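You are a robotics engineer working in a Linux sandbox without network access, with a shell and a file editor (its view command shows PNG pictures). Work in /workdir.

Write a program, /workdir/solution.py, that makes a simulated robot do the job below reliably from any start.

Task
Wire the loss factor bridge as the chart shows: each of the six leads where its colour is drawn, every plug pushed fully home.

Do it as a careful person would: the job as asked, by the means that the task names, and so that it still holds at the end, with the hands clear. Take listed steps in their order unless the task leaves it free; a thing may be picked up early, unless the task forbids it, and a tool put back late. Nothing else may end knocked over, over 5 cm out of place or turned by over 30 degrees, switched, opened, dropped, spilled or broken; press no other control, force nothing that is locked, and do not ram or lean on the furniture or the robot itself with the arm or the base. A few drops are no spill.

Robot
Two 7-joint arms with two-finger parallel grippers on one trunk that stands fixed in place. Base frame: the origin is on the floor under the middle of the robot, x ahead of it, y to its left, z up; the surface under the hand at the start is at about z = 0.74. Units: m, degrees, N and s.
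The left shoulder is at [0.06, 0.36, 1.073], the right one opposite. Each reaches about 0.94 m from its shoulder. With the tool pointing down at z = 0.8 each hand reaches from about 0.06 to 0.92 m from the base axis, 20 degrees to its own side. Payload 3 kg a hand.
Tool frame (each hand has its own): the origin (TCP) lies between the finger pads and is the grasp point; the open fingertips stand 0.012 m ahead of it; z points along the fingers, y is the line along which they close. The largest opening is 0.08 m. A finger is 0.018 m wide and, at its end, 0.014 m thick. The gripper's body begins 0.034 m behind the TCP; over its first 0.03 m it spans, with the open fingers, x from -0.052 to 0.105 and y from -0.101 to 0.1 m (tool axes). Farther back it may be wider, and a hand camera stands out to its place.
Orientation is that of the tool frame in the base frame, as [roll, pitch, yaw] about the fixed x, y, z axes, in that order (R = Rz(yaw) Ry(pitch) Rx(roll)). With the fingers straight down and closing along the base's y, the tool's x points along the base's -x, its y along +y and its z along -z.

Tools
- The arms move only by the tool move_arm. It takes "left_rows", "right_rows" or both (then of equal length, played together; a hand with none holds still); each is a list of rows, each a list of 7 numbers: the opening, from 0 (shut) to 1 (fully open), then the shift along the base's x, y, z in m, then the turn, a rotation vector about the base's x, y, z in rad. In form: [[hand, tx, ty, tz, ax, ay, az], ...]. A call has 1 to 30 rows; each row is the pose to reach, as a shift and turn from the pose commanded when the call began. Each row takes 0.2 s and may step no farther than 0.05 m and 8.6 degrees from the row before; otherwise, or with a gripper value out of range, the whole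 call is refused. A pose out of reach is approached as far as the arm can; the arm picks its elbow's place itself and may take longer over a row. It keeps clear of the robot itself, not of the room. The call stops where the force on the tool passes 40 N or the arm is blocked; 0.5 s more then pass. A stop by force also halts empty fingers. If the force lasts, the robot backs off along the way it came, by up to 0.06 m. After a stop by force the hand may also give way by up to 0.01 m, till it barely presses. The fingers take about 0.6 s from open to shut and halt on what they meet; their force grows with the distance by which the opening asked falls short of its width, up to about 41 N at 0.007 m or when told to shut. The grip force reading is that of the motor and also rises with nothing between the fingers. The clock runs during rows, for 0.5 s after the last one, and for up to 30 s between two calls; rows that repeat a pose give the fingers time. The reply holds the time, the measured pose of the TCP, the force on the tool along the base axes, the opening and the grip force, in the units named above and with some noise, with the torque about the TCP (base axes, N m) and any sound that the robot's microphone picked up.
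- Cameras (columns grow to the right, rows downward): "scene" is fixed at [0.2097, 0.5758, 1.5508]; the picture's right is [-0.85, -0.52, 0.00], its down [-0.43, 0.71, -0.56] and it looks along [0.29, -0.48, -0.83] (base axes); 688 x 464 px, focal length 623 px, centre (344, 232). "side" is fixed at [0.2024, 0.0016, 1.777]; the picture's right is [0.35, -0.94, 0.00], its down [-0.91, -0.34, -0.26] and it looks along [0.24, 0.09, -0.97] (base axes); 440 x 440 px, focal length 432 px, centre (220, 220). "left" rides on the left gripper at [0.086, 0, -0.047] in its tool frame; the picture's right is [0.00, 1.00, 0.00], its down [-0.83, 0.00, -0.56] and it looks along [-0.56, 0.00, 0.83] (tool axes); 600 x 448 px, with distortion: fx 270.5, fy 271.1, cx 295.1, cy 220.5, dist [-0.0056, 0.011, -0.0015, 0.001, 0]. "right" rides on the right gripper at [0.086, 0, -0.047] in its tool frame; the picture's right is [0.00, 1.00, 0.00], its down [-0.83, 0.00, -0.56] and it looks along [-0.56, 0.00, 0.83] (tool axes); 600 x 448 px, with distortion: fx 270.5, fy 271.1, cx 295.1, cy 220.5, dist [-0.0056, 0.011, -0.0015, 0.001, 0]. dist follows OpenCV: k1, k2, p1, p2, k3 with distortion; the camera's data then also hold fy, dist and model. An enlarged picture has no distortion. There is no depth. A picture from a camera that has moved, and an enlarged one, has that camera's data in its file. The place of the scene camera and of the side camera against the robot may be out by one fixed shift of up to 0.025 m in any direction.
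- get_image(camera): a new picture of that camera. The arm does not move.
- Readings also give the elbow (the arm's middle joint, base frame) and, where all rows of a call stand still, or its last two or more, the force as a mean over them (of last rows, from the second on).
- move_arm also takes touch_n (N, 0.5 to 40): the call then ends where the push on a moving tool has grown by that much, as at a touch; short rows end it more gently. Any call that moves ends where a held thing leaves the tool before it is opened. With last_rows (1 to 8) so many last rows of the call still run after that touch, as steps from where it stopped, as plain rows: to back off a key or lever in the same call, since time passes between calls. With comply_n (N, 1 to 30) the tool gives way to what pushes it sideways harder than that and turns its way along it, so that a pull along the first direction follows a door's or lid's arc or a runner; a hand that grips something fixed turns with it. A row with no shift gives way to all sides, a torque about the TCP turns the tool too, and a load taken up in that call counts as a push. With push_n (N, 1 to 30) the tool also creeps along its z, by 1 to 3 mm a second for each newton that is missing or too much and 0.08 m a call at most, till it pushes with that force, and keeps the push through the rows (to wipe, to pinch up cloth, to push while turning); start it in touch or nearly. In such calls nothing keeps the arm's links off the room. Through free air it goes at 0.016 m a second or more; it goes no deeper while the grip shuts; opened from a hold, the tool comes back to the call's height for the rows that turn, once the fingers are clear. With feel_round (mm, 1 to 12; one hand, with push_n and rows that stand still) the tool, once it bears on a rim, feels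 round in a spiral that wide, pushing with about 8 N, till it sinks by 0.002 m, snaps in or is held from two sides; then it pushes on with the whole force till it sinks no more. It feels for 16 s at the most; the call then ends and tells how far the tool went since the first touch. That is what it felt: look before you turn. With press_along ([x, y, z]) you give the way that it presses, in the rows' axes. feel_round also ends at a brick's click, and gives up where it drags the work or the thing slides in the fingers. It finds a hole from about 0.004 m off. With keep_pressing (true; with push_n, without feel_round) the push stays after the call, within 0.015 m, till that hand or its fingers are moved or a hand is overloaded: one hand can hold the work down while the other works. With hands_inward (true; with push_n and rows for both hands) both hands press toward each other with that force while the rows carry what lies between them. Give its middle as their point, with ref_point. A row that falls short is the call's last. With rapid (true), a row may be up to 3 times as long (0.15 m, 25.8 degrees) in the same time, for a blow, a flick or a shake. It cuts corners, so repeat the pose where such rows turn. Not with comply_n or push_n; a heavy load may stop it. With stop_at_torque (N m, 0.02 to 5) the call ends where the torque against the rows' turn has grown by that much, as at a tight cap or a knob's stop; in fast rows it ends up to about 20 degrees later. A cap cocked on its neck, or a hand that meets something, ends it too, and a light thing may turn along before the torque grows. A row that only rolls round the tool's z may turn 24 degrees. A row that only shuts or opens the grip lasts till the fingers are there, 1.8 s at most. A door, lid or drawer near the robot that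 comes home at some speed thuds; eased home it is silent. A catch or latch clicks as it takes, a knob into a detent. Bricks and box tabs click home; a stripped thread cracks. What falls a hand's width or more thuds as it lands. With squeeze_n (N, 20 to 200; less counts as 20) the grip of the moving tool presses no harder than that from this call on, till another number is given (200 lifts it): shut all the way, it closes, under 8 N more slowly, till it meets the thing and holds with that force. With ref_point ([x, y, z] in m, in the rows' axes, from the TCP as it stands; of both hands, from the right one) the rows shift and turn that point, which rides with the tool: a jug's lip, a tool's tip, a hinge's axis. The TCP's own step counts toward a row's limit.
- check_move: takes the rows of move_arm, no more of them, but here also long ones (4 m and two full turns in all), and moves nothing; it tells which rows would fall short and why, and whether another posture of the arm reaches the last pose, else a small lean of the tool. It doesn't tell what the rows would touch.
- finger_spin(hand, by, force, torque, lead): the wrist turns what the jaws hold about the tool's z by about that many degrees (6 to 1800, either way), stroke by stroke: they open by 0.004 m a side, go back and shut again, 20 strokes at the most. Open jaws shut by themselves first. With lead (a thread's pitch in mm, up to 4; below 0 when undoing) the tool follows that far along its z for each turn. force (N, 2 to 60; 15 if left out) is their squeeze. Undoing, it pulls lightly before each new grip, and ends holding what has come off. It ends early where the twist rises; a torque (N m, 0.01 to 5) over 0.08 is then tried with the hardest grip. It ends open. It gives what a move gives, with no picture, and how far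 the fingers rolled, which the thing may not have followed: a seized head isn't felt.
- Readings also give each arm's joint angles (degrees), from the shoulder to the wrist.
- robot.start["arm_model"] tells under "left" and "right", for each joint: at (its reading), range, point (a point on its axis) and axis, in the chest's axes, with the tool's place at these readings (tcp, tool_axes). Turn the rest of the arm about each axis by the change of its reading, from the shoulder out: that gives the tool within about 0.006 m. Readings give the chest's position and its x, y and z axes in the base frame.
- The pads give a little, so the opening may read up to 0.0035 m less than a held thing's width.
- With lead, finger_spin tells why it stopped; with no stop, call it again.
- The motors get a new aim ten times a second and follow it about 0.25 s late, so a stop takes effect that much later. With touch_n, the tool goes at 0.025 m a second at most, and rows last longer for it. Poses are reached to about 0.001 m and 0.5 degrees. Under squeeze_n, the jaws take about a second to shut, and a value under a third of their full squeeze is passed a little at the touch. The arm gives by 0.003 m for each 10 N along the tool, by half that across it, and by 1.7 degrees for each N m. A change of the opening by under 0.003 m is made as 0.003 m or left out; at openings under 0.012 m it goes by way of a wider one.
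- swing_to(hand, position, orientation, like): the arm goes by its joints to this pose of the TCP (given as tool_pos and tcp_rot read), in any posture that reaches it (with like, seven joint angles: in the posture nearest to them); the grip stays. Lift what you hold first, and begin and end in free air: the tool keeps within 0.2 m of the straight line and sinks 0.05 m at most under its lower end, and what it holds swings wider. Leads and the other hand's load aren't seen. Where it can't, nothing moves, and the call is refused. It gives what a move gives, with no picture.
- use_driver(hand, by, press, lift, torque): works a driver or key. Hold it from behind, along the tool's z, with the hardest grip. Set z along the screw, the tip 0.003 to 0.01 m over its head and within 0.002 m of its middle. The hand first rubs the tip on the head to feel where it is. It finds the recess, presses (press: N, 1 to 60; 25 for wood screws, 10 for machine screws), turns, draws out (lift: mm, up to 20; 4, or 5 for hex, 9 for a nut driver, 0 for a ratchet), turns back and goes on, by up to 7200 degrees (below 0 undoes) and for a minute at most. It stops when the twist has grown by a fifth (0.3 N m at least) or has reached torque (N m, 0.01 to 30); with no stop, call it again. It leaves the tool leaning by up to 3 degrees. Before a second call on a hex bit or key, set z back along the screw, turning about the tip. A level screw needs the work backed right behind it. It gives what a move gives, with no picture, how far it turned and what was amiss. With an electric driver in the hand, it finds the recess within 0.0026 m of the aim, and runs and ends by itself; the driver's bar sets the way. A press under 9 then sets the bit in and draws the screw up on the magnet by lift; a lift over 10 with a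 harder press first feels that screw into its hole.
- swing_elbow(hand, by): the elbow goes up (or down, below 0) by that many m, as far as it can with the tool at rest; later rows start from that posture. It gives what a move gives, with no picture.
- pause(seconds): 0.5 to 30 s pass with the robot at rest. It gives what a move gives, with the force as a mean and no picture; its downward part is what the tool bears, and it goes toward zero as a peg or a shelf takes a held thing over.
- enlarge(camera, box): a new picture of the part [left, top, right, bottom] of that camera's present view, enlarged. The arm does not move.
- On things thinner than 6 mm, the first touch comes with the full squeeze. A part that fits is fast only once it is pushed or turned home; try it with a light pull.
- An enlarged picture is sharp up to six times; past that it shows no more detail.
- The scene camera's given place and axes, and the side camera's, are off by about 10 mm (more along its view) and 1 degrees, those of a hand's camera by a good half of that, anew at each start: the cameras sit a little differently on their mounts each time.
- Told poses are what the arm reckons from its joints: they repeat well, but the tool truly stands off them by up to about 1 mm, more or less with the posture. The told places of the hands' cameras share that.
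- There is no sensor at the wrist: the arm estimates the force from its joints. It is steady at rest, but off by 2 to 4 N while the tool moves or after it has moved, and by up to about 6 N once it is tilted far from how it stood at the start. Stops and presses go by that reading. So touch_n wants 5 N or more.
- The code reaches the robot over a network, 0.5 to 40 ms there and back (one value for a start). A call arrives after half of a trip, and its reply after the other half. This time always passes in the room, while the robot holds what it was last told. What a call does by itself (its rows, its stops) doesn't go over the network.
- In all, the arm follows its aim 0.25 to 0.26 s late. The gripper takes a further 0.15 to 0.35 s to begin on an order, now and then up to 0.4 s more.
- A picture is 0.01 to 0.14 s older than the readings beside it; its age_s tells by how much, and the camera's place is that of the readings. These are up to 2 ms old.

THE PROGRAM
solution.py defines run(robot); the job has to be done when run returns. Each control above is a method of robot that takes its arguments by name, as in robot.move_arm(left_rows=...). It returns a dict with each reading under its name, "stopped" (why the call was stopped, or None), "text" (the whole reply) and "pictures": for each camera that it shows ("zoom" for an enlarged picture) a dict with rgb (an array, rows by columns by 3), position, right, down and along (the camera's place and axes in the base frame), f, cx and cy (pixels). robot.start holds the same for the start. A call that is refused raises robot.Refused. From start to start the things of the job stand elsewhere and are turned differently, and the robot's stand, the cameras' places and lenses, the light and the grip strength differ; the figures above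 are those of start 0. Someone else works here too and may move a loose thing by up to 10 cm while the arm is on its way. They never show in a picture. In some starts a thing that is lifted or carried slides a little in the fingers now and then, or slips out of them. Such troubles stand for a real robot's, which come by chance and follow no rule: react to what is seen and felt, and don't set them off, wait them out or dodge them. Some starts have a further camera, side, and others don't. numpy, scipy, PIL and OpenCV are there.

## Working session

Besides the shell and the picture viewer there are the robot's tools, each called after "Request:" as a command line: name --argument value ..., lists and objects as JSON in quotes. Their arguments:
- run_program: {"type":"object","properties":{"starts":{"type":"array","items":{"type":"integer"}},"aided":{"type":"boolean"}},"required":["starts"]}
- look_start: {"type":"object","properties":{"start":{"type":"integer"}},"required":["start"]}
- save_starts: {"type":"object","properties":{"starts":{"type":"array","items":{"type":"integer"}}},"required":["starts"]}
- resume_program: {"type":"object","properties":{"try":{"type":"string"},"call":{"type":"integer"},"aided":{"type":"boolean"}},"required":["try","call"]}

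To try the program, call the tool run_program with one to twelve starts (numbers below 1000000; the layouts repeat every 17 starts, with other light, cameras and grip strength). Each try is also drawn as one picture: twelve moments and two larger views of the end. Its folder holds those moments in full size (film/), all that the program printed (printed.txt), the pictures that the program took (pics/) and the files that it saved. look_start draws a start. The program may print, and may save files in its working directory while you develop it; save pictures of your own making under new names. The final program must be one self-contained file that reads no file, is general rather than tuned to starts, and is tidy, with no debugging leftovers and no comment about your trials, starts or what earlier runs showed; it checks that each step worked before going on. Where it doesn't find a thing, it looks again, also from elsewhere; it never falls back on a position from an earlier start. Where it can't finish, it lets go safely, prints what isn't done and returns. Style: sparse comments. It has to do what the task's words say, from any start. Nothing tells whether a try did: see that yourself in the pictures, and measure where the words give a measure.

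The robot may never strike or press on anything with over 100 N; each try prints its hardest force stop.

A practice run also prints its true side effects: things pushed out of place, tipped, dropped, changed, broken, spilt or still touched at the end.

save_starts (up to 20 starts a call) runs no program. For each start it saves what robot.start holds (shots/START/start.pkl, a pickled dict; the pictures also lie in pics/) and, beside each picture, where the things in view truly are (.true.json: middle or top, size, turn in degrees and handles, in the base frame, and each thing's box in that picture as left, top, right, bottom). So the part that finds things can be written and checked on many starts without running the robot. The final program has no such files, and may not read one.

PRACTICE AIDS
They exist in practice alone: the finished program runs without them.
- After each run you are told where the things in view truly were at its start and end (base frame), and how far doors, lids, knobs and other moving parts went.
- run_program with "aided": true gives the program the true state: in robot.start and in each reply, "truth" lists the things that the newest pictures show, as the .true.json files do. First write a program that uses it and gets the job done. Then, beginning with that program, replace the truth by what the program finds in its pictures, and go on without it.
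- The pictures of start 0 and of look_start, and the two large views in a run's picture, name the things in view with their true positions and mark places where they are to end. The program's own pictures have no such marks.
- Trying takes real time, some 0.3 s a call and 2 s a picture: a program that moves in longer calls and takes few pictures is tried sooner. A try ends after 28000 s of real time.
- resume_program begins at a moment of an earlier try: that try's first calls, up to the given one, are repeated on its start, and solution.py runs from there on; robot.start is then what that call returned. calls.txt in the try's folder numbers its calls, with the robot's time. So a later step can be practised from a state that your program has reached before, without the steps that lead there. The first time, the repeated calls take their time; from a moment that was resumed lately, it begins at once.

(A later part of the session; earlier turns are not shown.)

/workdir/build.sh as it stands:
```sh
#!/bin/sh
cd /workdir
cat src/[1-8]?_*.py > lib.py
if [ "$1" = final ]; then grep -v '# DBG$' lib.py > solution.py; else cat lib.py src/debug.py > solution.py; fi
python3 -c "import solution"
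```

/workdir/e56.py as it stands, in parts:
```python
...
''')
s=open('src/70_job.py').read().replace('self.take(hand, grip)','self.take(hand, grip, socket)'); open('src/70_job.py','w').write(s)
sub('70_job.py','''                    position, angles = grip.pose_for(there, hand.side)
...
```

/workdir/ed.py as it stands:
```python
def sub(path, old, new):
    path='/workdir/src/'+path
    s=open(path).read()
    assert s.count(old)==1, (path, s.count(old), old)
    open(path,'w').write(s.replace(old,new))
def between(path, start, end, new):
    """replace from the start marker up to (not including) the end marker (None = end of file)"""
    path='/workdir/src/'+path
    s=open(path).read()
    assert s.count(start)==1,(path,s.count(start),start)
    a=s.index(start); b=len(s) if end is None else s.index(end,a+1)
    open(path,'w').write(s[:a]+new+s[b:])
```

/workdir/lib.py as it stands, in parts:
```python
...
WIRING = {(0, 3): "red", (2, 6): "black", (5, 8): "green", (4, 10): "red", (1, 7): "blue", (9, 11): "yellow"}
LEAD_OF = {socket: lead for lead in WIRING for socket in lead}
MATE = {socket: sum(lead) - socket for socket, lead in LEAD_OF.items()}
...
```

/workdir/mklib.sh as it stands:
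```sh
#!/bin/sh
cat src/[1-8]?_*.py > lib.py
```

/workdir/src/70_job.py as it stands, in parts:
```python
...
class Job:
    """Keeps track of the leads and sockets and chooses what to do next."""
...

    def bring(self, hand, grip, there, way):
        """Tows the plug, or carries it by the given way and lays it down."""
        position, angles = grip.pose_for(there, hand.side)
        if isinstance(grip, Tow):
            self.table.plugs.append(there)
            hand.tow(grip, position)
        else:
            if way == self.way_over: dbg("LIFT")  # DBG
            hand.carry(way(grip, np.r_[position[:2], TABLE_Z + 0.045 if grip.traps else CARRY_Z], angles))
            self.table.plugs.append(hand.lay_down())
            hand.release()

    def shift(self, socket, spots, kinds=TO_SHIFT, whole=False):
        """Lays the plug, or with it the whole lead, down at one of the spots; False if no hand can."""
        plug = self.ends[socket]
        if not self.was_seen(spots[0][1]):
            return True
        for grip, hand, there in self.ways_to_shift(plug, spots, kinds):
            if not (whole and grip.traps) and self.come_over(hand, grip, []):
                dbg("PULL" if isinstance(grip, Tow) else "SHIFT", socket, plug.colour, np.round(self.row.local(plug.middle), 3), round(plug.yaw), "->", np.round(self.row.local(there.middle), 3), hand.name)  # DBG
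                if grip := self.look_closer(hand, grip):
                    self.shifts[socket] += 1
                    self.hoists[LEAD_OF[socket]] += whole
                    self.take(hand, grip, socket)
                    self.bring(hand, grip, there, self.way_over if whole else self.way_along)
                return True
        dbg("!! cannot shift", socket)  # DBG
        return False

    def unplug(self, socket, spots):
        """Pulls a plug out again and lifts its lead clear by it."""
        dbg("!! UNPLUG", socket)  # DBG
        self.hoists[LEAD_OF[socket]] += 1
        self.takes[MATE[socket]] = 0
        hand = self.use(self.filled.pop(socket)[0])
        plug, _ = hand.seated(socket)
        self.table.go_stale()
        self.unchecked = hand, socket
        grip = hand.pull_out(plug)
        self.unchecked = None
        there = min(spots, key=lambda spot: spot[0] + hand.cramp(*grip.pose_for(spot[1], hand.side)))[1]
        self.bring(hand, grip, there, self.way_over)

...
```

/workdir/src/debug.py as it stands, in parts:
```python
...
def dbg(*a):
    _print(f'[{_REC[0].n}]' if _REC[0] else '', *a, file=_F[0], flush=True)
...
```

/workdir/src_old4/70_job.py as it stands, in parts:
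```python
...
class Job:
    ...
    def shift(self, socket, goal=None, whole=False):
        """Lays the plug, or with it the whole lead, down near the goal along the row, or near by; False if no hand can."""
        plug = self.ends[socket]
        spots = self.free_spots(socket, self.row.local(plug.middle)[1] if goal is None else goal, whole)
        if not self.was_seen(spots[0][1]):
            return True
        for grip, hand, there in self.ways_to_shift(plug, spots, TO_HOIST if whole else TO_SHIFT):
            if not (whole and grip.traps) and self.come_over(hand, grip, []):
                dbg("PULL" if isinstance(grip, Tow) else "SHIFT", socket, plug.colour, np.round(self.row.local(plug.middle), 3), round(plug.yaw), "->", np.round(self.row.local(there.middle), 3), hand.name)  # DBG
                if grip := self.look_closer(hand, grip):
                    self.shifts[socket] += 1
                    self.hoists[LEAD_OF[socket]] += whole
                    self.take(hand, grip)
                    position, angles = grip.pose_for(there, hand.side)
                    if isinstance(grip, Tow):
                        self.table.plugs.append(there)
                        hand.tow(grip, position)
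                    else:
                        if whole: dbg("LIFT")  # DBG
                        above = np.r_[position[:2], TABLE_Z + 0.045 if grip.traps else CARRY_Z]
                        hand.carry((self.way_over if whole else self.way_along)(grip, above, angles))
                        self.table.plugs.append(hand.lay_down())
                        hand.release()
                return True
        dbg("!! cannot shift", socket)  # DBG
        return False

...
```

```bash
cd /workdir && cat src/50_grips.py src/45_cables.py
```

```text
GRIP_TILT = 35
FINGER = np.array([[x, y, z] for z, thick, half in ((0.0125, 0.0145, 0.0095), (-0.036, 0.027, 0.012))
                   for x in (-half, half) for y in (0, thick)])
PALM = block((-0.03, 0.03), (-0.102, 0.102), (-0.036, -0.10))
HAND = np.vstack([block(np.linspace(-0.03, 0.03, 9), np.linspace(-0.102, 0.102, 19), (-0.036, -0.055, -0.075, -0.10)),
                  block((-0.053,), (-0.017, 0, 0.017), (-0.044, -0.06, -0.08)),
                  block((0.073, 0.097), (-0.023, 0, 0.023), (-0.05,)), block((0.117,), (-0.023, 0, 0.023), (-0.07,)),
                  block((-0.06, 0.06), (-0.06, 0.06), (-0.14, -0.2, -0.26))])


def fingers(gap):
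    return [(FINGER + [0, gap / 2, 0]) * [1, side, 1] for side in (1, -1)]


def hand_covers(arm):
    return [arm.at() + part @ arm.axes().T for part in (*fingers(arm.read("finger_gap")), PALM)]


def instruments(row):
    return np.array([row.place(*corner) for corner in block((0, 0.11), (-0.325, 0.325), (TABLE_Z, 0.87))])


def hand_is_clear(row, filled, position, angles, gap):
    """Whether the hand keeps off the instruments, the chart and the plugs that are home."""
    points = position + np.vstack([HAND, *fingers(gap)]) @ attitude(angles).T
    ahead, left = row.local(points)
    height = points[:, 2] - TABLE_Z
    top = np.select([ahead > 0.11, ahead > 0.03, ahead > -0.001], [1.0, 0.133, 0.084], -1.0)
    if ((np.abs(left) < 0.33) & (height < top)).any():
        return False
    low = left[height < np.select([ahead > -0.042, ahead > -0.07], [0.052, 0.044], -1.0)]
    return not (np.abs(low[:, None] - SOCKET_SPOTS[list(filled)]) < 0.012).any()


def grip_kind(grip):
    return type(grip), grip.flip, grip.tilt


def tip_drop(tilt):
    return 0.012 * np.cos(np.radians(tilt)) + 0.009 * np.sin(np.radians(tilt))


class Grip:
    """A way to take a lying plug: from behind (flip 0) or from its pin's side (flip 180), offset along it."""

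    widths = (0.0125, 0.0175)
    offsets = (-0.006, -0.011, -0.002, 0.0005, 0.006, 0.011)

    def __init__(self, plug, flip, tilt, skew, offset, clearance):
        self.plug, self.flip, self.tilt, self.skew, self.offset = plug, flip, tilt, skew, offset
        self.clearance, self.traps, self.room = clearance, False, np.inf
        self.angles = np.array([wrap(plug.yaw + flip + skew), tilt, 0.0])
        self.gap = 0.025 + 0.0005 * abs(skew)
        self.position = plug.along(offset)
        sag = np.clip(self.position[2] - LYING_Z, 0, 0.005)  # a plug that rests on a cable sinks with it
        self.position[2] = max(self.position[2] - sag, LYING_Z - 0.0007) - PLUG_RADIUS + clearance + tip_drop(tilt)
        self.cost = (3 * bool(flip) + (GRIP_TILT - tilt) / 20 + abs(skew) / 10 + 60 * abs(offset + 0.006)
                     + 0.1 * (clearance > 0.003))

    def hover(self):
        return self.position - 0.04 * heading(self.angles[0]) + 0.06 * UP

    def is_clear(self, row, filled):
        return hand_is_clear(row, filled, self.position, self.angles, self.gap)

    def held(self):
        """The plug as it will sit in the tool frame once the jaws have squared it."""
        axis = heading(self.angles[0] - self.flip) * np.cos(np.radians(self.plug.pitch)) + self.plug.axis[2] * UP
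        middle = self.plug.along(self.offset) - self.offset * axis
        return (middle - self.position) @ attitude(self.angles), axis @ attitude(self.angles)

    def can_bring(self, there):
        return not self.traps or there.distance(self.plug) < 0.13

    def pose_for(self, there, side):
        """The hand's pose when the plug lies there."""
        angles = (there.yaw + self.flip * side, self.tilt, 0)
        return there.middle - attitude(angles) @ self.held()[0], angles

    def under_fingers(self, inner):
        spread = np.arange(inner, self.gap / 2 + 0.0165, 0.002)
        patch = block(np.arange(-0.011, 0.0151, 0.002), np.r_[spread, -spread], (0,))
        return Plug(None, self.position, heading(self.angles[0])).world(patch)

    def on_plugs(self, table, points):
        share = 0.0
        for other in table.plugs:
            if 0.012 < other.distance(self.plug) < 0.25 and other.score > SURE:
                s, t = (points - other.middle) @ other.axis, np.abs((points - other.middle) @ other.across)
                share += np.mean((s > -0.03) & (s < 0.031) & (t < np.where(np.abs(s + 0.002) < 0.019, 0.009, 0.004)))
        return 60 * share + 3 * (share > 0)

    def weigh(self, table, crossings):
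        """Adds a cost for what lies where the fingers come down, and for a cable that they would trap."""
        points = self.under_fingers(0.0105 + 0.00025 * abs(self.skew))
        cables = np.mean(table.kinds(points) >= 0) * (12 if self.clearance < 0.003 else 3)
        cover = table.cover(self.plug, self.offset - 0.012, self.offset + 0.012)
        self.room = min(crossings, default=np.inf)
        self.traps = table.cover(self.plug, -1, self.offset + 0.012) > 0.002 or self.room < 0.012
        self.cost += cables + self.on_plugs(table, points) + 4 * self.traps + 100 * cover


class RearGrip(Grip):
    """A grip that leaves enough of the plug free to push it home."""

    offsets = Grip.offsets[:4]


class Tow(Grip):
    """A way to take a plug's cable, further back, and tow the plug out."""

    widths = (0.0003, 0.006)

    def __init__(self, plug, flip, tilt, course, k):
        self.plug, self.flip, self.tilt, self.behind = plug, flip, tilt, 0.005 * k
        self.traps, self.room = False, np.inf
        self.back = unit(course[k + 2] - course[k - 2])
        self.angles, self.gap = np.array([wrap(yaw_of(-self.back) + flip), tilt, 0.0]), 0.014
        self.position = np.r_[course[k, :2], TABLE_Z + tip_drop(tilt) - 0.0005]
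        self.cost = 2.5 + 3 * bool(flip) + abs(tilt - 22) / 40 + 0.08 * abs(k - 4) + 3 * (1 + self.back @ plug.axis)

    def can_bring(self, there):
        move = there.middle - self.plug.middle
        back = move @ self.back
        return 0.05 < back < min(self.room - 0.02, 0.25) and np.linalg.norm(move - back * self.back) < min(back, 0.08)

    def pose_for(self, there, side):
        return self.position + (there.middle - self.plug.middle) * [1, 1, 0] + 0.004 * UP, self.angles

    def weigh(self, table, crossings):
        self.room = min(crossings[crossings > self.behind], default=np.inf) - self.behind
        points = self.under_fingers(0.001)
        kinds = table.kinds(points)
        aside = np.abs((points - self.position) @ heading(self.angles[0] + 90))
        own = kinds == COLOURS.index(self.plug.colour)
        clutter = np.where(own, aside > 0.005, kinds >= 0)
        self.cost += (70 * clutter.mean() + self.on_plugs(table, points) + 4 * np.mean(kinds == UNSEEN)
                      + 3 * (1 - own[aside < 0.002].mean()) + 5 * (self.room < 0.09))


def best_grip(table, filled, plug, kind, failed):
    """The cheapest grip of a kind (class, flip, tilt) with the hand clear of the instruments, or None."""
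    if kind[0] is Tow:
        course = table.trace(plug)
        grips = [Tow(plug, *kind[1:], course, k) for k in range(3, len(course) - 2)]
    else:
        grips = [kind[0](plug, *kind[1:], skew, offset, clearance) for skew in range(-28, 29, 7)
                 for offset in kind[0].offsets for clearance in (0.0022, 0.0045)]
    crossings = table.crossings(plug)
    for grip in grips:
        grip.weigh(table, crossings)
        for old in failed:
            distance = np.linalg.norm((old.position - grip.position)[:2])
            if old.widths == grip.widths and distance < 0.02:
                grip.cost += 1.5 + 2 * (distance < 0.004 and old.tilt == grip.tilt)
    return next((grip for grip in sorted(grips, key=lambda grip: grip.cost) if grip.is_clear(table.row, filled)), None)


TO_PLUG_IN = (RearGrip, 0, GRIP_TILT)
FROM_BEHIND = [(Grip, 0, GRIP_TILT), (Grip, 0, 22)]
TO_SHIFT = list(itertools.product((Grip, Tow), (0, 180), (GRIP_TILT, 22, 10)))


CABLE_LENGTH = 0.45
SHARES = np.linspace(0, 1, 45)[:, None]
BLEND = np.array([1, 5, 10, 10, 5, 1]) * SHARES ** np.arange(6) * (1 - SHARES) ** np.arange(5, -1, -1)


def cable_between(first, second):
    """The likely course, seen from above, of a lead's cable between its two plugs."""
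    a, b = first.along(PLUG_TAIL)[:2], second.along(PLUG_TAIL)[:2]
    back_a, back_b = -first.axis[:2], -second.axis[:2]
    back = (back_a + back_b) / 2
    wide = unit(b - a) * max(0.03 - 0.12 * np.linalg.norm(b - a), 0)
    curves = np.array([BLEND @ [a, a + 0.3 * depth * back_a, 0.75 * a + 0.25 * b + depth * back - wide,
                                0.25 * a + 0.75 * b + depth * back + wide, b + 0.3 * depth * back_b, b]
                       for depth in np.arange(0.02, 0.36, 0.01)])
    return curves[np.abs(np.linalg.norm(np.diff(curves, axis=1), axis=2).sum(1) - CABLE_LENGTH).argmin()]


def chance_of_cover(cable, plug):
    """How likely a cable that is foreseen along this course will lie over or close beside the plug."""
    run = np.r_[0, np.linalg.norm(np.diff(cable, axis=0), axis=1).cumsum()]
    doubt = 0.012 + 0.12 * np.minimum(run, run[-1] - run)
    body = np.array([plug.along(s)[:2] for s in (-0.02, -0.005, 0.01)])
    distance = np.linalg.norm(cable[:, None] - body, axis=2).min(1)
    return float((np.minimum(0.02 / doubt, 1) * np.exp(-(np.maximum(distance - 0.013, 0) / doubt) ** 2)).max())


def encloses(cable, plug):
    return cv2.pointPolygonTest(cable.astype(np.float32), tuple(map(float, plug.middle[:2])), False) > 0


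def home_plug(row, socket):
    return Plug(WIRING[LEAD_OF[socket]], row.sockets[socket] - 0.016 * row.inward, row.inward)


def span(first, second):
    return float(np.linalg.norm(first.along(PLUG_TAIL) - second.along(PLUG_TAIL)))


def on_its_side(row, socket, plug, other_socket, other):
    """How far a plug lies to that side of another on which its socket is; below zero they have changed sides."""
    return (row.local(plug.middle)[1] - row.local(other.middle)[1]) * np.sign(other_socket - socket)


class Forecast:
    """Foresees which loose plugs the cables will come to lie on, and the order that spares them best."""

    def __init__(self, table, ends, filled, leads):
        self.table, self.row, self.ends, self.filled, self.leads = table, table.row, ends, frozenset(filled), leads
        self.loose = set(itertools.chain(*leads)) - self.filled
        for name in ("cable", "cover", "strain", "riders", "best"):
            setattr(self, name, functools.cache(getattr(self, name)))

    def with_end(self, socket, plug):
        other = Forecast(self.table, {**self.ends, socket: plug}, self.filled, self.leads)
        other.riders = self.riders
        return other

    def end(self, socket, is_home):
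        return home_plug(self.row, socket) if is_home else self.ends[socket]

    def cable(self, lead, done):
        return cable_between(*(self.end(socket, socket in done) for socket in lead))

    def cover(self, socket, lead, done):
        plug, cable = self.ends[socket], self.cable(lead, done)
        grip = Grip(plug, 0, GRIP_TILT, 0, -0.006, 0.0022)
        if done and self.row.local(plug.middle)[0] > -0.1 and not grip.is_clear(self.row, done):
            return max(0.5, chance_of_cover(cable, plug))
        chance = max(chance_of_cover(cable, plug), 0.15 * len(done) * encloses(cable, plug))
        return chance * (0.3 if done == self.filled.intersection(lead) else 1.0)

    def risk(self, socket, leads, done):
        return sum(self.cover(socket, lead, done.intersection(lead)) for lead in leads if socket not in lead)

    def strain(self, socket, mate_is_home):
        """A cost for twisting the lead or dragging its other plug along."""
        home, mate = home_plug(self.row, socket), self.end(MATE[socket], mate_is_home)
        margin = on_its_side(self.row, socket, home, MATE[socket], mate)
        return 0.6 * (margin < 0) + 0.4 * (margin < 0.035) + 1.0 * (span(home, mate) > CABLE_LENGTH + 0.01)

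    def riders(self, lead):
        """The loose plugs of leads that lie over this one, and that it would drag along."""
        plugs = [self.ends[socket] for socket in self.loose.intersection(lead)]
        kinds = set(itertools.chain(*map(self.table.lying_over, plugs)))
        return {socket for socket in self.loose.difference(lead) if COLOURS.index(self.ends[socket].colour) in kinds
                and min(map(self.ends[socket].distance, plugs)) < 0.2}

    def best(self, done):
        """The least cost of bringing the other plugs home, and the order for that."""
        plans, loose = [], self.loose - done
        for socket in loose:
            lead = LEAD_OF[socket]
            cost, order = self.best(done | {socket})
            cost += self.risk(socket, self.leads, done) + self.strain(socket, MATE[socket] in done)
            cost += 0.2 * sum(self.risk(other, [lead], done | {socket}) for other in loose) - 0.0005 * socket * len(done)
            cost += 1.5 * bool(self.riders(lead) - done) * self.ends[socket].distance(self.end(socket, True))
            plans.append((cost, [socket, *order]))
        return min(plans, default=(0.0, []))

    def in_the_way(self, socket):
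        """Whether any lead will at some time lie round or near this socket's plug."""
        states = [(lead, self.filled.union(done).intersection(lead))
                  for lead in self.leads for done in (lead[:1], lead[1:], lead)]
        return any(self.cover(socket, lead, done) > 0.1 or encloses(self.cable(lead, done), self.ends[socket])
                   for lead, done in states)
```

```bash
cd /workdir && cat > e57.py <<'EOF'
from ed import *
f='src/70_job.py'
sub(f,'''                    self.hoists[LEAD_OF[socket]] += whole
''','''                    if whole:
                        self.count_hoist(LEAD_OF[socket])
''')
sub(f,'''        self.hoists[LEAD_OF[socket]] += 1
        self.takes[MATE[socket]] = 0
''','''        self.count_hoist(LEAD_OF[socket])
''')
sub(f,'''    def bring(self, hand, grip, there, way):''','''    def count_hoist(self, lead):
        self.hoists[lead] += 1
        for socket in lead:
            self.takes[socket] = 0

    def bring(self, hand, grip, there, way):''')
EOF
python3 e57.py && cp src/debug.py src/debug_plain.py.txt && cat >> src/debug.py <<'EOF'

_step = Job.step
def _forced(self):
    if not hasattr(self, 'forced'):
        rng = np.random.default_rng(int(abs(self.hands[0].robot.start['left_tool_pos'][0]) * 1e4))
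        self.forced = [list(WIRING)[i] for i in rng.permutation(6)[:2]]
        dbg('!! FORCED', self.forced)
    for lead in list(self.forced):
        loose = [k for k in lead if k not in self.filled]
        if len(loose) == 1:
            self.forced.remove(lead); self.takes[loose[0]] = 4
    _step(self)
Job.step = _forced
EOF
./build.sh && ./mklib.sh && cat sm.py
```

```text
import sys,re,glob
# short summary of dbg logs: sm.py 012 [start]
for f in sorted(glob.glob(f'runs/{sys.argv[1]}_start{sys.argv[2] if len(sys.argv)>2 else "*"}/dbg.txt')):
    out=[]
    for l in open(f):
        m=re.match(r'\[(\d+)\] +(.*)',l)
        if not m: continue
        n,t=m.groups()
        if g:=re.match(r'PLUG \w+ \[ *(\S+) +(\S+) *\] (\S+) -> (\d+) (\w)',t): out.append(f'{n}:P{g[4]}{g[5]}'+(f'({g[3]}°)' if abs(int(g[3]))>60 else ''))
        elif g:=re.match(r'(SHIFT|PULL) (\d+) \w+ \[ *(\S+) +(\S+) *\] (\S+) -> \[ *(\S+) +(\S+) *\] (\w)',t):
            c=lambda v:round(float(v)*100)
            out.append(f'{n}:{"T" if g[1]=="PULL" else "S"}{g[2]}{g[8]}({c(g[3])},{c(g[4])},{g[5]}°>{c(g[6])},{c(g[7])})')
        elif t.startswith('search'): out.append('s')
        elif t.startswith('!!') and 'filled' not in t: out.append(f'[{n}{t[1:90].strip()}]')
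        elif t.startswith('!! filled'): out.append('N=%d'%len(re.findall(r'\d+',t)))
        elif t.startswith(('cannot come','lost posture','REFUSED','LIFT')): out.append(f'{n}:<{t[:17]}>')
        elif g:=re.match(r"grip \('(\w+)', (\S+), (\S+), (\S+), .*(True|False), (\S+)\)",t):
            if float(g[6])>3.2 or g[2]!='0': out.append(f'<{g[2]}/{g[3]}/{g[4]} c{float(g[6]):.0f}{"t" if g[5]=="True" else ""}>')
        elif g:=re.match(r'gap (\S+)',t):
            if not 0.0138<float(g[1])<0.0155: out.append(f'<gap{float(g[1])*1000:.1f}>')
        elif t.startswith('real'): out.append(t)
    o=[]
    for x in out:
        if o and o[-1][0]==x: o[-1][1]+=1
        else: o.append([x,1])
    print(f.split('/')[1],' '.join(x+(f'x{k}' if k>1 else '') for x,k in o)[:1500])Traceback (most recent call last):
  File "/workdir/e57.py", line 3, in <module>
    sub(f,'''                    self.hoists[LEAD_OF[socket]] += whole
    ~~~^^^^^^^^^^^^^^^^^^^^^^^^^^^^^^^^^^^^^^^^^^^^^^^^^^^^^^^^^^^^^^^
    ''','''                    if whole:
    ^^^^^^^^^^^^^^^^^^^^^^^^^^^^^^^^^^^^
                            self.count_hoist(LEAD_OF[socket])
                            ^^^^^^^^^^^^^^^^^^^^^^^^^^^^^^^^^
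    ''')
    ^^^^
  File "/workdir/ed.py", line 3, in sub
    s=open(path).read()
      ~~~~^^^^^^
FileNotFoundError: [Errno 2] No such file or directory: '/workdir/src/src/70_job.py'
```

Request:
run_program --starts '[1,5,7,13]'

```text
start 1: the program ran to its end; ended at 1125 s after 839 calls; force stops 0; side effects: none; picture: runs/020_start1/film.png
truly, at the start (base frame, m): yellow test lead middle [0.529, 0.282, 0.743]; yellow test plug middle [0.672, 0.275, 0.748], turned -106.0 degrees; yellow test plug middle [0.653, 0.212, 0.748], turned -106.0 degrees; red test lead middle [0.497, 0.034, 0.743]; red test plug middle [0.617, 0.116, 0.748], turned -67.0 degrees; red test plug middle [0.638, 0.054, 0.748], turned -70.0 degrees; black test lead middle [0.448, -0.048, 0.744]; black test plug middle [0.591, -0.018, 0.748], turned -82.0 degrees; black test plug middle [0.584, -0.072, 0.748], turned -90.0 degrees; green test lead middle [0.52, -0.069, 0.743]; green test plug middle [0.661, -0.044, 0.748], turned -93.0 degrees; green test plug middle [0.658, -0.11, 0.748], turned -93.0 degrees; red test lead middle [0.532, -0.249, 0.743]; red test plug middle [0.67, -0.209, 0.748], turned -87.0 degrees; red test plug middle [0.673, -0.275, 0.748], turned -87.0 degrees; blue test lead middle [0.506, -0.439, 0.743]
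truly, at the end (base frame, m): yellow test lead middle [0.575, -0.302, 0.758]; yellow test plug middle [0.711, -0.243, 0.78], turned -90.0 degrees; yellow test plug middle [0.711, -0.37, 0.78], turned -90.0 degrees; red test lead middle [0.577, 0.126, 0.756]; red test plug middle [0.711, 0.202, 0.78], turned -90.0 degrees; red test plug middle [0.711, 0.047, 0.78], turned -90.0 degrees; black test lead middle [0.585, -0.001, 0.757]; black test plug middle [0.711, 0.118, 0.78], turned -90.0 degrees; black test plug middle [0.711, -0.117, 0.78], turned -90.0 degrees; green test lead middle [0.578, -0.117, 0.756]; green test plug middle [0.711, -0.041, 0.78], turned -90.0 degrees; green test plug middle [0.711, -0.201, 0.78], turned -90.0 degrees; red test lead middle [0.604, -0.161, 0.758]; red test plug middle [0.711, 0.003, 0.78], turned -89.0 degrees; red test plug middle [0.711, -0.324, 0.78], turned -90.0 degrees; blue test lead middle [0.601, -0.003, 0.761]
[839] All six leads are wired.

start 5: the program ran to its end; ended at 1248 s after 947 calls; force stops 0; side effects: none; picture: runs/020_start5/film.png
truly, at the start (base frame, m): yellow test lead middle [0.403, 0.393, 0.743]; yellow test plug middle [0.546, 0.399, 0.748], turned -101.0 degrees; yellow test plug middle [0.533, 0.335, 0.748], turned -101.0 degrees; red test lead middle [0.496, 0.256, 0.743]; red test plug middle [0.637, 0.281, 0.748], turned -93.0 degrees; red test plug middle [0.634, 0.215, 0.748], turned -93.0 degrees; black test lead middle [0.41, 0.097, 0.743]; black test plug middle [0.545, 0.145, 0.748], turned -84.0 degrees; black test plug middle [0.553, 0.08, 0.748], turned -84.0 degrees; green test lead middle [0.42, -0.023, 0.743]; green test plug middle [0.555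, 0.025, 0.748], turned -84.0 degrees; green test plug middle [0.562, -0.04, 0.748], turned -84.0 degrees; red test lead middle [0.418, -0.185, 0.743]; red test plug middle [0.53, -0.096, 0.748], turned -64.0 degrees; red test plug middle [0.558, -0.155, 0.748], turned -66.0 degrees; blue test lead middle [0.565, -0.252, 0.743]
truly, at the end (base frame, m): yellow test lead middle [0.525, -0.159, 0.758]; yellow test plug middle [0.661, -0.093, 0.78], turned -89.0 degrees; yellow test plug middle [0.661, -0.22, 0.78], turned -90.0 degrees; red test lead middle [0.527, 0.275, 0.756]; red test plug middle [0.661, 0.352, 0.78], turned -90.0 degrees; red test plug middle [0.661, 0.197, 0.78], turned -90.0 degrees; black test lead middle [0.535, 0.149, 0.758]; black test plug middle [0.661, 0.268, 0.78], turned -90.0 degrees; black test plug middle [0.661, 0.033, 0.78], turned -90.0 degrees; green test lead middle [0.528, 0.032, 0.755]; green test plug middle [0.661, 0.109, 0.78], turned -90.0 degrees; green test plug middle [0.661, -0.051, 0.78], turned -90.0 degrees; red test lead middle [0.553, -0.009, 0.761]; red test plug middle [0.661, 0.153, 0.78], turned -90.0 degrees; red test plug middle [0.661, -0.174, 0.78], turned -90.0 degrees; blue test lead middle [0.551, 0.147, 0.763]
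[680] the blue plug has slid too far in the fingers
[947] All six leads are wired.

start 7: the program ran to its end; ended at 1215 s after 896 calls; force stops 0; side effects: none; picture: runs/020_start7/film.png
truly, at the start (base frame, m): yellow test lead middle [0.477, 0.39, 0.743]; yellow test plug middle [0.616, 0.424, 0.748], turned -90.0 degrees; yellow test plug middle [0.616, 0.358, 0.748], turned -90.0 degrees; red test lead middle [0.441, 0.17, 0.745]; red test plug middle [0.544, 0.271, 0.748], turned -55.0 degrees; red test plug middle [0.579, 0.208, 0.748], turned -64.0 degrees; black test lead middle [0.463, 0.107, 0.743]; black test plug middle [0.616, 0.146, 0.748], turned -78.0 degrees; black test plug middle [0.584, 0.079, 0.748], turned -78.0 degrees; green test lead middle [0.49, 0.009, 0.743]; green test plug middle [0.631, 0.027, 0.748], turned -88.0 degrees; green test plug middle [0.626, -0.038, 0.748], turned -97.0 degrees; red test lead middle [0.454, -0.145, 0.743]; red test plug middle [0.595, -0.119, 0.748], turned -93.0 degrees; red test plug middle [0.592, -0.185, 0.748], turned -93.0 degrees; blue test lead middle [0.554, -0.298, 0.743]
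truly, at the end (base frame, m): yellow test lead middle [0.525, -0.159, 0.758]; yellow test plug middle [0.661, -0.093, 0.78], turned -90.0 degrees; yellow test plug middle [0.661, -0.22, 0.78], turned -90.0 degrees; red test lead middle [0.527, 0.276, 0.756]; red test plug middle [0.661, 0.352, 0.78], turned -90.0 degrees; red test plug middle [0.661, 0.197, 0.78], turned -90.0 degrees; black test lead middle [0.535, 0.15, 0.757]; black test plug middle [0.661, 0.268, 0.78], turned -90.0 degrees; black test plug middle [0.661, 0.033, 0.78], turned -90.0 degrees; green test lead middle [0.528, 0.029, 0.755]; green test plug middle [0.661, 0.109, 0.78], turned -90.0 degrees; green test plug middle [0.661, -0.051, 0.78], turned -90.0 degrees; red test lead middle [0.553, -0.008, 0.761]; red test plug middle [0.661, 0.153, 0.78], turned -89.0 degrees; red test plug middle [0.661, -0.174, 0.78], turned -91.0 degrees; blue test lead middle [0.551, 0.148, 0.762]
[896] All six leads are wired.

start 13: the program ran to its end; ended at 1510 s after 1098 calls; force stops 0; side effects: none; picture: runs/020_start13/film.png
truly, at the start (base frame, m): yellow test lead middle [0.316, 0.458, 0.743]; yellow test plug middle [0.457, 0.453, 0.748], turned -107.0 degrees; yellow test plug middle [0.445, 0.392, 0.748], turned -106.0 degrees; red test lead middle [0.427, 0.398, 0.743]; red test plug middle [0.564, 0.352, 0.748], turned -121.0 degrees; red test plug middle [0.528, 0.297, 0.748], turned -120.0 degrees; black test lead middle [0.427, 0.229, 0.743]; black test plug middle [0.57, 0.237, 0.748], turned -100.0 degrees; black test plug middle [0.558, 0.172, 0.748], turned -100.0 degrees; green test lead middle [0.386, 0.0, 0.743]; green test plug middle [0.512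, 0.067, 0.748], turned -75.0 degrees; green test plug middle [0.529, 0.004, 0.748], turned -75.0 degrees; red test lead middle [0.439, -0.105, 0.744]; red test plug middle [0.57, -0.046, 0.748], turned -79.0 degrees; red test plug middle [0.582, -0.111, 0.748], turned -79.0 degrees; blue test lead middle [0.342, -0.145, 0.743]
truly, at the end (base frame, m): yellow test lead middle [0.475, -0.108, 0.759]; yellow test plug middle [0.611, -0.043, 0.78], turned -90.0 degrees; yellow test plug middle [0.611, -0.17, 0.78], turned -90.0 degrees; red test lead middle [0.477, 0.324, 0.757]; red test plug middle [0.611, 0.402, 0.78], turned -90.0 degrees; red test plug middle [0.611, 0.247, 0.779], turned -90.0 degrees; black test lead middle [0.486, 0.201, 0.756]; black test plug middle [0.611, 0.318, 0.78], turned -90.0 degrees; black test plug middle [0.611, 0.083, 0.78], turned -90.0 degrees; green test lead middle [0.478, 0.081, 0.756]; green test plug middle [0.611, 0.159, 0.78], turned -90.0 degrees; green test plug middle [0.611, -0.001, 0.78], turned -90.0 degrees; red test lead middle [0.504, 0.033, 0.763]; red test plug middle [0.611, 0.203, 0.78], turned -89.0 degrees; red test plug middle [0.611, -0.124, 0.78], turned -90.0 degrees; blue test lead middle [0.501, 0.194, 0.768]
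[562] the right arm did not get through: stopped in row 3 (right hand): the force on the tool changed by as much as was asked; the commanded pose now lies on the row's line, as far along as the tool got
[711] the blue plug has slid too far in the fingers
[746] the blue plug has slid too far in the fingers
[777] the blue plug has slid too far in the fingers
[1098] All six leads are wired.
```

```bash
cd /workdir && ls -la solution.py lib.py src/ | head -30; cat ed.py; grep -c "def unplug" solution.py; grep -c "_forced" solution.py src/debug.py; grep -c count_hoist src/70_job.py; python3 sm.py 020
```

```text
-rw-r--r-- 1 agent agent 89211 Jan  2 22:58 lib.py
-rw-r--r-- 1 agent agent 90613 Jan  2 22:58 solution.py

src/:
total 124
drwxr-xr-x  2 agent agent  4096 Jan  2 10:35 .
drwxr-xr-x 14 agent agent  4096 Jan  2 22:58 ..
-rw-r--r--  1 agent agent 13162 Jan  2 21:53 10_base.py
-rw-r--r--  1 agent agent  8076 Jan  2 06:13 20_sockets.py
-rw-r--r--  1 agent agent  8224 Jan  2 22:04 30_plugs.py
-rw-r--r--  1 agent agent  9960 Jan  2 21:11 40_table.py
-rw-r--r--  1 agent agent  5606 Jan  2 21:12 45_cables.py
-rw-r--r--  1 agent agent  7927 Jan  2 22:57 50_grips.py
-rw-r--r--  1 agent agent 10913 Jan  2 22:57 60_hand.py
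-rw-r--r--  1 agent agent 25343 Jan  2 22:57 70_job.py
-rw-r--r--  1 agent agent  1402 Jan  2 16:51 debug.py
-rw-r--r--  1 agent agent   524 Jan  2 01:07 probe.py
-rw-r--r--  1 agent agent   607 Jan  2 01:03 survey_main.py
def sub(path, old, new):
    path='/workdir/src/'+path
    s=open(path).read()
    assert s.count(old)==1, (path, s.count(old), old)
    open(path,'w').write(s.replace(old,new))
def between(path, start, end, new):
    """replace from the start marker up to (not including) the end marker (None = end of file)"""
    path='/workdir/src/'+path
    s=open(path).read()
    assert s.count(start)==1,(path,s.count(start),start)
    a=s.index(start); b=len(s) if end is None else s.index(end,a+1)
    open(path,'w').write(s[:a]+new+s[b:])
1
solution.py:0
src/debug.py:0
0
020_start1 64:S9l(-6,36,-15°>-14,42) 86:S11l(-8,30,-15°>-14,34) 108:P0l 146:P3l 184:P2l 231:S8r(-7,-3,-5°>-26,-3) 255:P5r 297:P6r 339:P10r 376:P4r 424:P8r(-80°) 473:S1r(-10,-29,15°>-12,-6) 500:P7r 552:P1l 602:S11l(-14,34,5°>-13,9) 635:S9l(-15,42,55°>-18,21) 671:S11r(-13,9,-20°>-18,-20) 713:P9r 756:P11r N=12 [839! All six leads are wired.] real 1433 sim 1125.2
020_start13 61:S9l(-17,34,-15°>-14,42) 85:S11l(-18,28,-15°>-10,34) 113:S7r(-17,-35,-25°>-10,-39) 137:S1r(-14,-29,-25°>-12,-32) 165:P0l 206:S3l(-10,18,-20°>-16,2) 250:P2l 298:P3l(-75°) 341:S5l(-12,-5,15°>-20,-6) 364:P6l 406:P5l 446:P8l 483:P4l 553:T10r(-5,-23,-40°>-18,-21) <0/22/0 c10> <gap3.6> [562! the right arm did not get through: stopped in row 3 (right hand): the force on the tool] 592:P10r 647:S7l(-19,-26,-50°>-13,9) 652:<LIFT> 696:P1l [711! the blue plug has slid too far in the fingers] 731:P1l [746! the blue plug has slid too far in the fingers] 762:P1l [777! the blue plug has slid too far in the fingers] 797:P1l 842:P7l 895:S11l(-14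,36,0°>-14,8) 931:S9l(-15,41,55°>-10,12) 964:P11r 1017:P9l(65°) N=12 [1098! All six leads are wired.] real 1949 sim 1510.0
020_start5 63:S9l(-13,33,-10°>-14,42) 86:S11l(-14,27,-10°>-14,34) 108:P0l 150:P2l 189:P3l 229:S6l(-12,1,-45°>-16,9) 253:P5l 296:P6l 348:P8r 395:P4l 463:P10r 525:T1r(3,-36,-30°>-16,-21) <0/22/0 c4> <gap2.5> 562:S1l(-16,-22,-35°>-14,10) 595:P7r 644:P1l [680! the blue plug has slid too far in the fingers] 695:P1l <gap15.5> 742:S11l(-14,34,5°>-26,3) 778:S9l(-19,34,45°>-13,9) 814:P11r 867:P9l(65°) N=12 [947! All six leads are wired.] real 1566 sim 1248.1
020_start7 63:S9l(-6,36,0°>-14,42) 86:S11l(-6,29,0°>-14,34) 111:P0l 150:P3l 188:P2l 229:S6l(-10,1,-30°>-14,9) 263:P8r 315:P5l 357:P6l 416:P4l 483:P10r 532:T1r(2,-37,-15°>-14,-24) <0/22/0 c3> <gap1.7> 559:S1r(-14,-25,-20°>-12,-4) 586:P7r 637:P1l 690:S11l(-14,35,5°>-26,3) 726:S9l(-19,34,45°>-13,9) 761:P11r 816:P9l(65°) N=12 [896! All six leads are wired.] real 1490 sim 1214.9
```

```bash
cd /workdir && awk -F'[][]' '$2>=690 && $2<=830' runs/020_start13/dbg.txt | grep -v "push " | cut -c1-190; echo; awk -F'[][]' '$2>=640 && $2<=725' runs/020_start5/dbg.txt | grep -v "push " | cut -c1-190; grep -c "slid too far" runs/01[789]_*/dbg.txt | grep -v ":0"
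```

```text
[696] PLUG blue [-0.135  0.089] -30 -> 1 left
[697]    fit [0.493 0.205 0.75 ] yaw -27.6 pitch 1.8 agree 0.91 1.00 score 1.60
[697]    grip ('RearGrip', 0, 35, 0, -0.006, 0.0022, False, 0.0) 0.0
[700]    gap 0.0148 35.2 [-0.     0.     0.001] [ 0.2 -1.3 -1.7]
[710]    hole 2 [0.3 0.1 0. ]
[711]    held: along -0.0 across 0.0 up 0.6 yaw 0.0 pitch 12.3 agree 1.00 1.00 roll 0
[711] !! the blue plug has slid too far in the fingers
[718] plan 0.00 [] {}
[726] plan 0.00 [] {}
[731] PLUG blue [-0.102  0.24 ] 0 -> 1 left
[732]    fit [0.526 0.355 0.75 ] yaw -0.9 pitch 3.3 agree 0.95 1.00 score 1.62
[732]    grip ('RearGrip', 0, 35, 0, -0.006, 0.0022, False, 0.0) 0.0
[735]    gap 0.0148 35.1 [ 0.  0. -0.] [-1.1 -1.2  3. ]
[745]    hole 2 [ 0.4 -0.  -0.3]
[746]    held: along -0.4 across -0.0 up 0.5 yaw 0.2 pitch 12.2 agree 1.00 1.00 roll 0
[746] !! the blue plug has slid too far in the fingers
[754] plan 0.00 [] {}
[757] plan 0.00 [] {}
[762] PLUG blue [-0.119  0.094] -35 -> 1 left
[763]    fit [0.51  0.209 0.75 ] yaw -32.8 pitch 3.1 agree 0.94 1.00 score 1.61
[763]    grip ('RearGrip', 0, 35, 0, -0.006, 0.0022, False, 0.0) 0.0
[766]    gap 0.0148 35.4 [ 0.    -0.001 -0.   ] [ 0.7 -0.1 -1.4]
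[776]    hole 2 [ 0.1  0.2 -0. ]
[777]    held: along -1.0 across 0.1 up 0.4 yaw -0.1 pitch 11.7 agree 1.00 1.00 roll 0
[777] !! the blue plug has slid too far in the fingers
[784] plan 0.00 [] {}
[792] plan 0.00 [] {}
[797] PLUG blue [-0.1    0.238] -5 -> 1 left
[798]    fit [0.528 0.354 0.751] yaw -3.4 pitch 2.9 agree 0.94 0.98 score 1.61
[798]    grip ('RearGrip', 0, 35, 0, -0.006, 0.0022, False, 0.0) 0.0
[801]    gap 0.0148 34.3 [-0.  0.  0.] [ 0.1 -1.3  2.1]
[811]    hole 2 [-0.1  0.3  0.7]
[812]    held: along -0.5 across 0.3 up 0.2 yaw 0.3 pitch 12.0 agree 1.00 1.00 roll 0
[814]    pre [-3.4  0.1  0.2] [-2.1  2.1 -0.1] [0.2179, 0.6151, 1.2029]
[815]    stage1 [ 6.  -0.1 -0.8] [-5.   0.6 -0.4]
[830]    seated 1 [ 0.5 -0.1 -0. ] agree 1.00
[830] plan 0.00 [] {}

[640] plan 0.00 [] {}
[644] PLUG blue [-0.145  0.103] 25 -> 1 left
[645]    fit [0.532 0.17  0.749] yaw 25.4 pitch -0.9 agree 0.99 1.00 score 1.64
[645]    grip ('RearGrip', 0, 35, 0, -0.006, 0.0022, False, 0.0) 0.0
[648]    gap 0.0149 27.2 [ 0. -0.  0.] [0.3 1.2 1.4]
[659]    hole 2 [ 0.5 -0.1 -0.2]
[660]    held: along 0.2 across 0.2 up -1.1 yaw 0.4 pitch 11.1 agree 0.89 0.69 roll 0
[662]    pre [-2.9  0.3  0.8] [-0.7 -0.1 -0.2] [0.2591, 0.601, 1.1669]
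[663]     move_arm stopped: stopped in row 4 (left hand): the force on the tool changed by as much as was asked; the commanded pose now lies on the row's line
[663]    stage1 [ 1.   0.8 -0.5] [ 0.2 -0.1  0.7]
[679]    hole 2 [0.  0.  0.5]
[680]    held: along -4.9 across 0.3 up -3.0 yaw -0.0 pitch 15.8 agree 1.00 1.00 roll 0
[680] !! the blue plug has slid too far in the fingers
[687] plan 0.00 [] {}
[690] plan 0.00 [] {}
[695] PLUG blue [-0.142  0.225] 30 -> 1 left
[696]    fit [0.533 0.291 0.751] yaw 32.1 pitch -1.3 agree 0.73 1.00 score 1.61
[696]    grip ('RearGrip', 0, 35, 0, -0.006, 0.0022, False, 0.0) 0.0
[699]    gap 0.0155 27.1 [0.    0.    0.001] [1.2 0.1 3.2]
[709]    hole 2 [0.  0.3 0.5]
[710]    held: along 0.1 across 0.3 up -3.8 yaw -0.0 pitch -0.3 agree 1.00 1.00 roll -12
[712]    pre [-3.2  0.3 -0.2] [ 2.2 -0.6  0.4] [0.2597, 0.593, 1.184]
[713]    stage1 [ 6.4 -0.3 -0.2] [-4.   0.   0.5]
runs/019_start44/dbg.txt:1
```

```bash
cd /workdir && cat lp.py; cat src/30_plugs.py
```

```text
import sys
from jl import *
from mont import mont
# lp.py run:call ... -> the last picture at or before each call ('end' = film end); L suffix = last table look
ims=[];lab=[];C={}
for a in sys.argv[1:]:
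    r,c=a.split(':'); run='runs/%s_start%s'%tuple(r.split('.'))
    if c=='end':
        import glob; im=cv2.imread(sorted(glob.glob(run+'/film/*'))[-1])[...,::-1]; ims.append(cv2.resize(im,(600,int(600*im.shape[0]/im.shape[1])))[:448]); lab.append(a); continue
    L=C.setdefault(run,None) or loadq(run); C[run]=L
    look=c.endswith('L'); i=min(int(c.rstrip('L')),len(L)-1)
    while not (L[i][2]['pictures'] and (not look or L[i][1].get('box')==[70,0,530,345])): i-=1
    ims.append(cv2.imdecode(list(L[i][2]['pictures'].values())[0]['rgb'],1)); lab.append(f'{r}:{i}')
mont(ims,min(3,len(ims)),'v/a.png',lab)


def lathe(profile, sides):
    """Corners of a prism-like body along x, from (x, half width across flats) in mm; it lies on a flat."""
    turn = (np.arange(sides) + 0.5) * 2 * np.pi / sides
    rim = np.stack([np.cos(turn), np.sin(turn)], 1) / np.cos(np.pi / sides)
    return np.array([[x, *(half * corner)] for x, half in profile for corner in rim]) / 1000


def block(xs, ys, zs):
    return np.array(list(itertools.product(xs, ys, zs)), float)


PLUG_RADIUS, PIN_TIP, PIN_LENGTH, PLUG_TAIL = 0.00785, 0.030, 0.014, -0.029
PLUG_BODY = lathe([(16, 6.75), (14.7, 7.85), (-14.8, 7.85), (-20, 5.5)], 8)
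PLUG_PIN = lathe([(16, 1.92), (27.5, 1.92), (29, 1.55), (30, 0.7)], 16)
PLUG_SLEEVE = lathe([(-20, 4.3), (-29, 3.0)], 16)

# A fitted plug, the shares of its body's and pin's rim that agree with the picture, and how closely they do.
Fit = collections.namedtuple("Fit", "plug body pin closeness")


class Plug:
    """A plug: its colour, its middle, the direction of its pin, how surely it was seen and its roll off a flat."""

    def __init__(self, colour, middle, axis, score=1.5, roll=0.0):
        self.colour, self.middle, self.axis = colour, np.array(middle, float), unit(axis)
        self.score, self.roll = score, roll
        self.yaw = yaw_of(self.axis)
        self.pitch = float(np.degrees(np.arcsin(self.axis[2])))
        self.across = heading(self.yaw + 90)

    def along(self, distance):
        return self.middle + distance * self.axis

    def distance(self, other):
        return float(np.linalg.norm((self.middle - other.middle)[:2]))

    def overlaps(self, other):
        mine, theirs = (plug.middle[:2] + np.outer((-0.014, -0.007, 0, 0.007, 0.012), plug.axis[:2]) for plug in (self, other))
        return np.linalg.norm(mine[:, None] - theirs, axis=2).min() < 0.011

    def world(self, points):
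        side = np.cos(self.roll) * self.across + np.sin(self.roll) * np.cross(self.axis, self.across)
        return self.middle + points @ np.stack([self.axis, side, np.cross(self.axis, side)])

    def moved(self, along, across=0.0, up=0.0, yaw=0.0, pitch=0.0, roll=0.0):
        middle, pitch = self.along(along) + across * self.across + up * UP, np.radians(self.pitch) + pitch
        axis = np.cos(pitch) * heading(self.yaw + np.degrees(yaw)) + np.sin(pitch) * UP
        return Plug(self.colour, middle, axis, roll=self.roll + roll)


def colour_layers(rgb, grey):
    """For each lead colour but black how surely each pixel shows it, from 0 to 1; gold pins count as yellow."""
    rgb = (rgb * (grey.mean() / np.maximum(grey, 1))).astype(np.float32)
    hue = cv2.cvtColor(rgb / 255, cv2.COLOR_RGB2HSV)[..., 0]
    chroma = np.ptp(rgb, axis=2)
    vivid = np.clip((chroma / np.maximum(rgb.max(2), 0.6 * grey.mean()) - 0.2) / 0.2, 0, 1)
    bands = {"red": (hue > 330) | (hue < 18), "yellow": (hue >= 18) & (hue < 75),
             "green": (hue >= 90) & (hue < 180), "blue": (hue >= 190) & (hue < 260)}
    return {colour: band * vivid * np.clip(chroma / (1 + cv2.dilate(chroma * band, disc(3))) / 0.3 - 1.1, 0, 1)
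            for colour, band in bands.items()}, vivid


def shadow_of(view, bodies, shape):
    """The pixels that convex bodies cover."""
    mask = np.zeros(shape[:2], np.uint8)
    for corners in bodies:
        corners = corners[view.depth(corners) > 0.005]
        if len(corners) > 2:
            cv2.fillConvexPoly(mask, cv2.convexHull(np.clip(view.project(corners), -9e3, 9e3).astype(np.int32)), 1)
    return mask


def outline(view, plug, hidden):
    """Points of the plug's outline in its own frame, with their outward directions in the picture."""
    parts = (PLUG_BODY, PLUG_PIN, PLUG_SLEEVE)
    flat = [view.project(plug.world(part)).astype(np.float32) for part in parts]
    hulls = [cv2.convexHull(uv, returnPoints=False)[:, 0] for uv in flat]
    scale = view.focal[0] / view.depth(plug.middle)
    points, normals, pins = [], [], []
    for n, (part, uv, hull) in enumerate(zip(parts, flat, hulls)):
        others = [flat[m][hulls[m]] for m in range(3) if m != n and (n != 1 or m != 0)]
        ends = list(zip(hull, np.roll(hull, -1)))
        lengths = np.cumsum([0] + [np.linalg.norm(uv[b] - uv[a]) for a, b in ends])
        for at in np.arange(0, lengths[-1], 0.0005 * scale):
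            k = np.searchsorted(lengths, at, "right") - 1
            (a, b), share = ends[k], (at - lengths[k]) / (lengths[k + 1] - lengths[k])
            point, pixel = part[a] + share * (part[b] - part[a]), uv[a] + share * (uv[b] - uv[a])
            normal = unit([uv[b][1] - uv[a][1], uv[a][0] - uv[b][0]])
            col, line = np.round(pixel + 0.0005 * scale * normal).astype(int)
            if (not (3 < col < hidden.shape[1] - 4 and 3 < line < hidden.shape[0] - 4) or hidden[line, col]
                    or (n == 1 and point[0] < 0.019) or (n == 2 and point[0] < PLUG_TAIL + 0.001)
                    or any(cv2.pointPolygonTest(o, tuple(map(float, pixel)), True) > -0.0004 * scale for o in others)):
                continue
            points.append(point)
            normals.append(normal)
            pins.append(n == 1)
    return np.array(points), np.array(normals), np.array(pins)


def edge_images(view, colour):
    """Two pictures that fall off sharply at the rim of the plug's body and of its pin."""
    rgb = cv2.GaussianBlur(view.rgb.astype(np.float32), (0, 0), 0.7)
    r, g, b = np.moveaxis(rgb / np.maximum(np.median(rgb.mean(2)), 30), 2, 0)
    gold = (r + g) / 2 - b - np.abs(r - 1.25 * g) / 2
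    body = {"red": r - g, "green": g - r, "blue": b - r, "yellow": gold, "black": -(r + g + b) / 3}[colour]
    return body, gold


def edges_near(images, pixels, normals, pins, reach):
    """The offset in pixels of the sharpest outward fall along each normal, and its strength."""
    ticks = np.arange(-reach - 1.5, reach + 1.6, 0.25)
    lines = (pixels[:, None] + ticks[None, :, None] * normals[:, None]).astype(np.float32)
    body, pin = (cv2.remap(image, lines[..., 0], lines[..., 1], cv2.INTER_CUBIC, borderMode=cv2.BORDER_REPLICATE)
                 for image in images)
    profile = np.where(pins[:, None], pin, body)
    fall = ndimage.gaussian_filter1d(profile[:, :-8] - profile[:, 8:], 1.5, axis=1)
    ticks = ticks[4:-4]
    best = np.clip((fall * (1 - 0.4 * np.abs(ticks) / (reach + 1))).argmax(1), 1, len(ticks) - 2)
    before, peak, after = (fall[np.arange(len(best)), best + k] for k in (-1, 0, 1))
    nudge = np.clip(0.5 * (before - after) / np.minimum(before - 2 * peak + after, -1e-6), -2, 2)
    return ticks[best] + 0.25 * nudge, peak


def fit_plug(view, guess, spread, covers=(), reaches=(0.003, 0.0015, 0.0007, 0.0004)):
    """Fits the plug's outline to a close view.

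    spread is how far the guess may be off: along, across and up in m, in yaw and pitch in radians.
    """
    images, hidden = edge_images(view, guess.colour), shadow_of(view, covers, view.rgb.shape)
    scale = view.focal[0] / view.depth(guess.middle)
    change, spread = np.zeros(5), np.array(spread)
    for reach in np.repeat(reaches, 2):
        plug = guess.moved(*change)
        points, normals, pins = outline(view, plug, hidden)
        if len(points) < 20:
            return Fit(guess, 0.0, 0.0, 0.0)
        pixels = view.project(plug.world(points))
        offsets, strengths = edges_near(images, pixels, normals, pins, max(reach * scale, 2.0))
        found = pixels + offsets[:, None] * normals
        weights = np.clip((strengths - 0.02) / 0.08, 0, 1)
        noise = max(reach / 4, 0.4 / scale)

        def misses(x):
            return ((view.project(guess.moved(*x).world(points)) - found) * normals).sum(1) / scale

        def residuals(x):
            scaled = misses(x) / noise
            return np.r_[0.5 * weights * np.sign(scaled) * np.sqrt(np.log1p(scaled ** 2)), x / spread]

        change = least_squares(residuals, change, x_scale=spread, max_nfev=12).x
    agree = (np.abs(misses(change)) < max(0.00025, 0.8 / scale)) & (weights > 0.3)
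    closeness = np.mean((weights > 0.3) / (1 + (misses(change) / 0.0001) ** 2))
    return Fit(guess.moved(*change), agree[~pins].mean(), agree[pins].sum() / max(pins.sum(), 1), closeness)


def closest(fits):
    return max(fits, key=lambda fit: fit.closeness)
```

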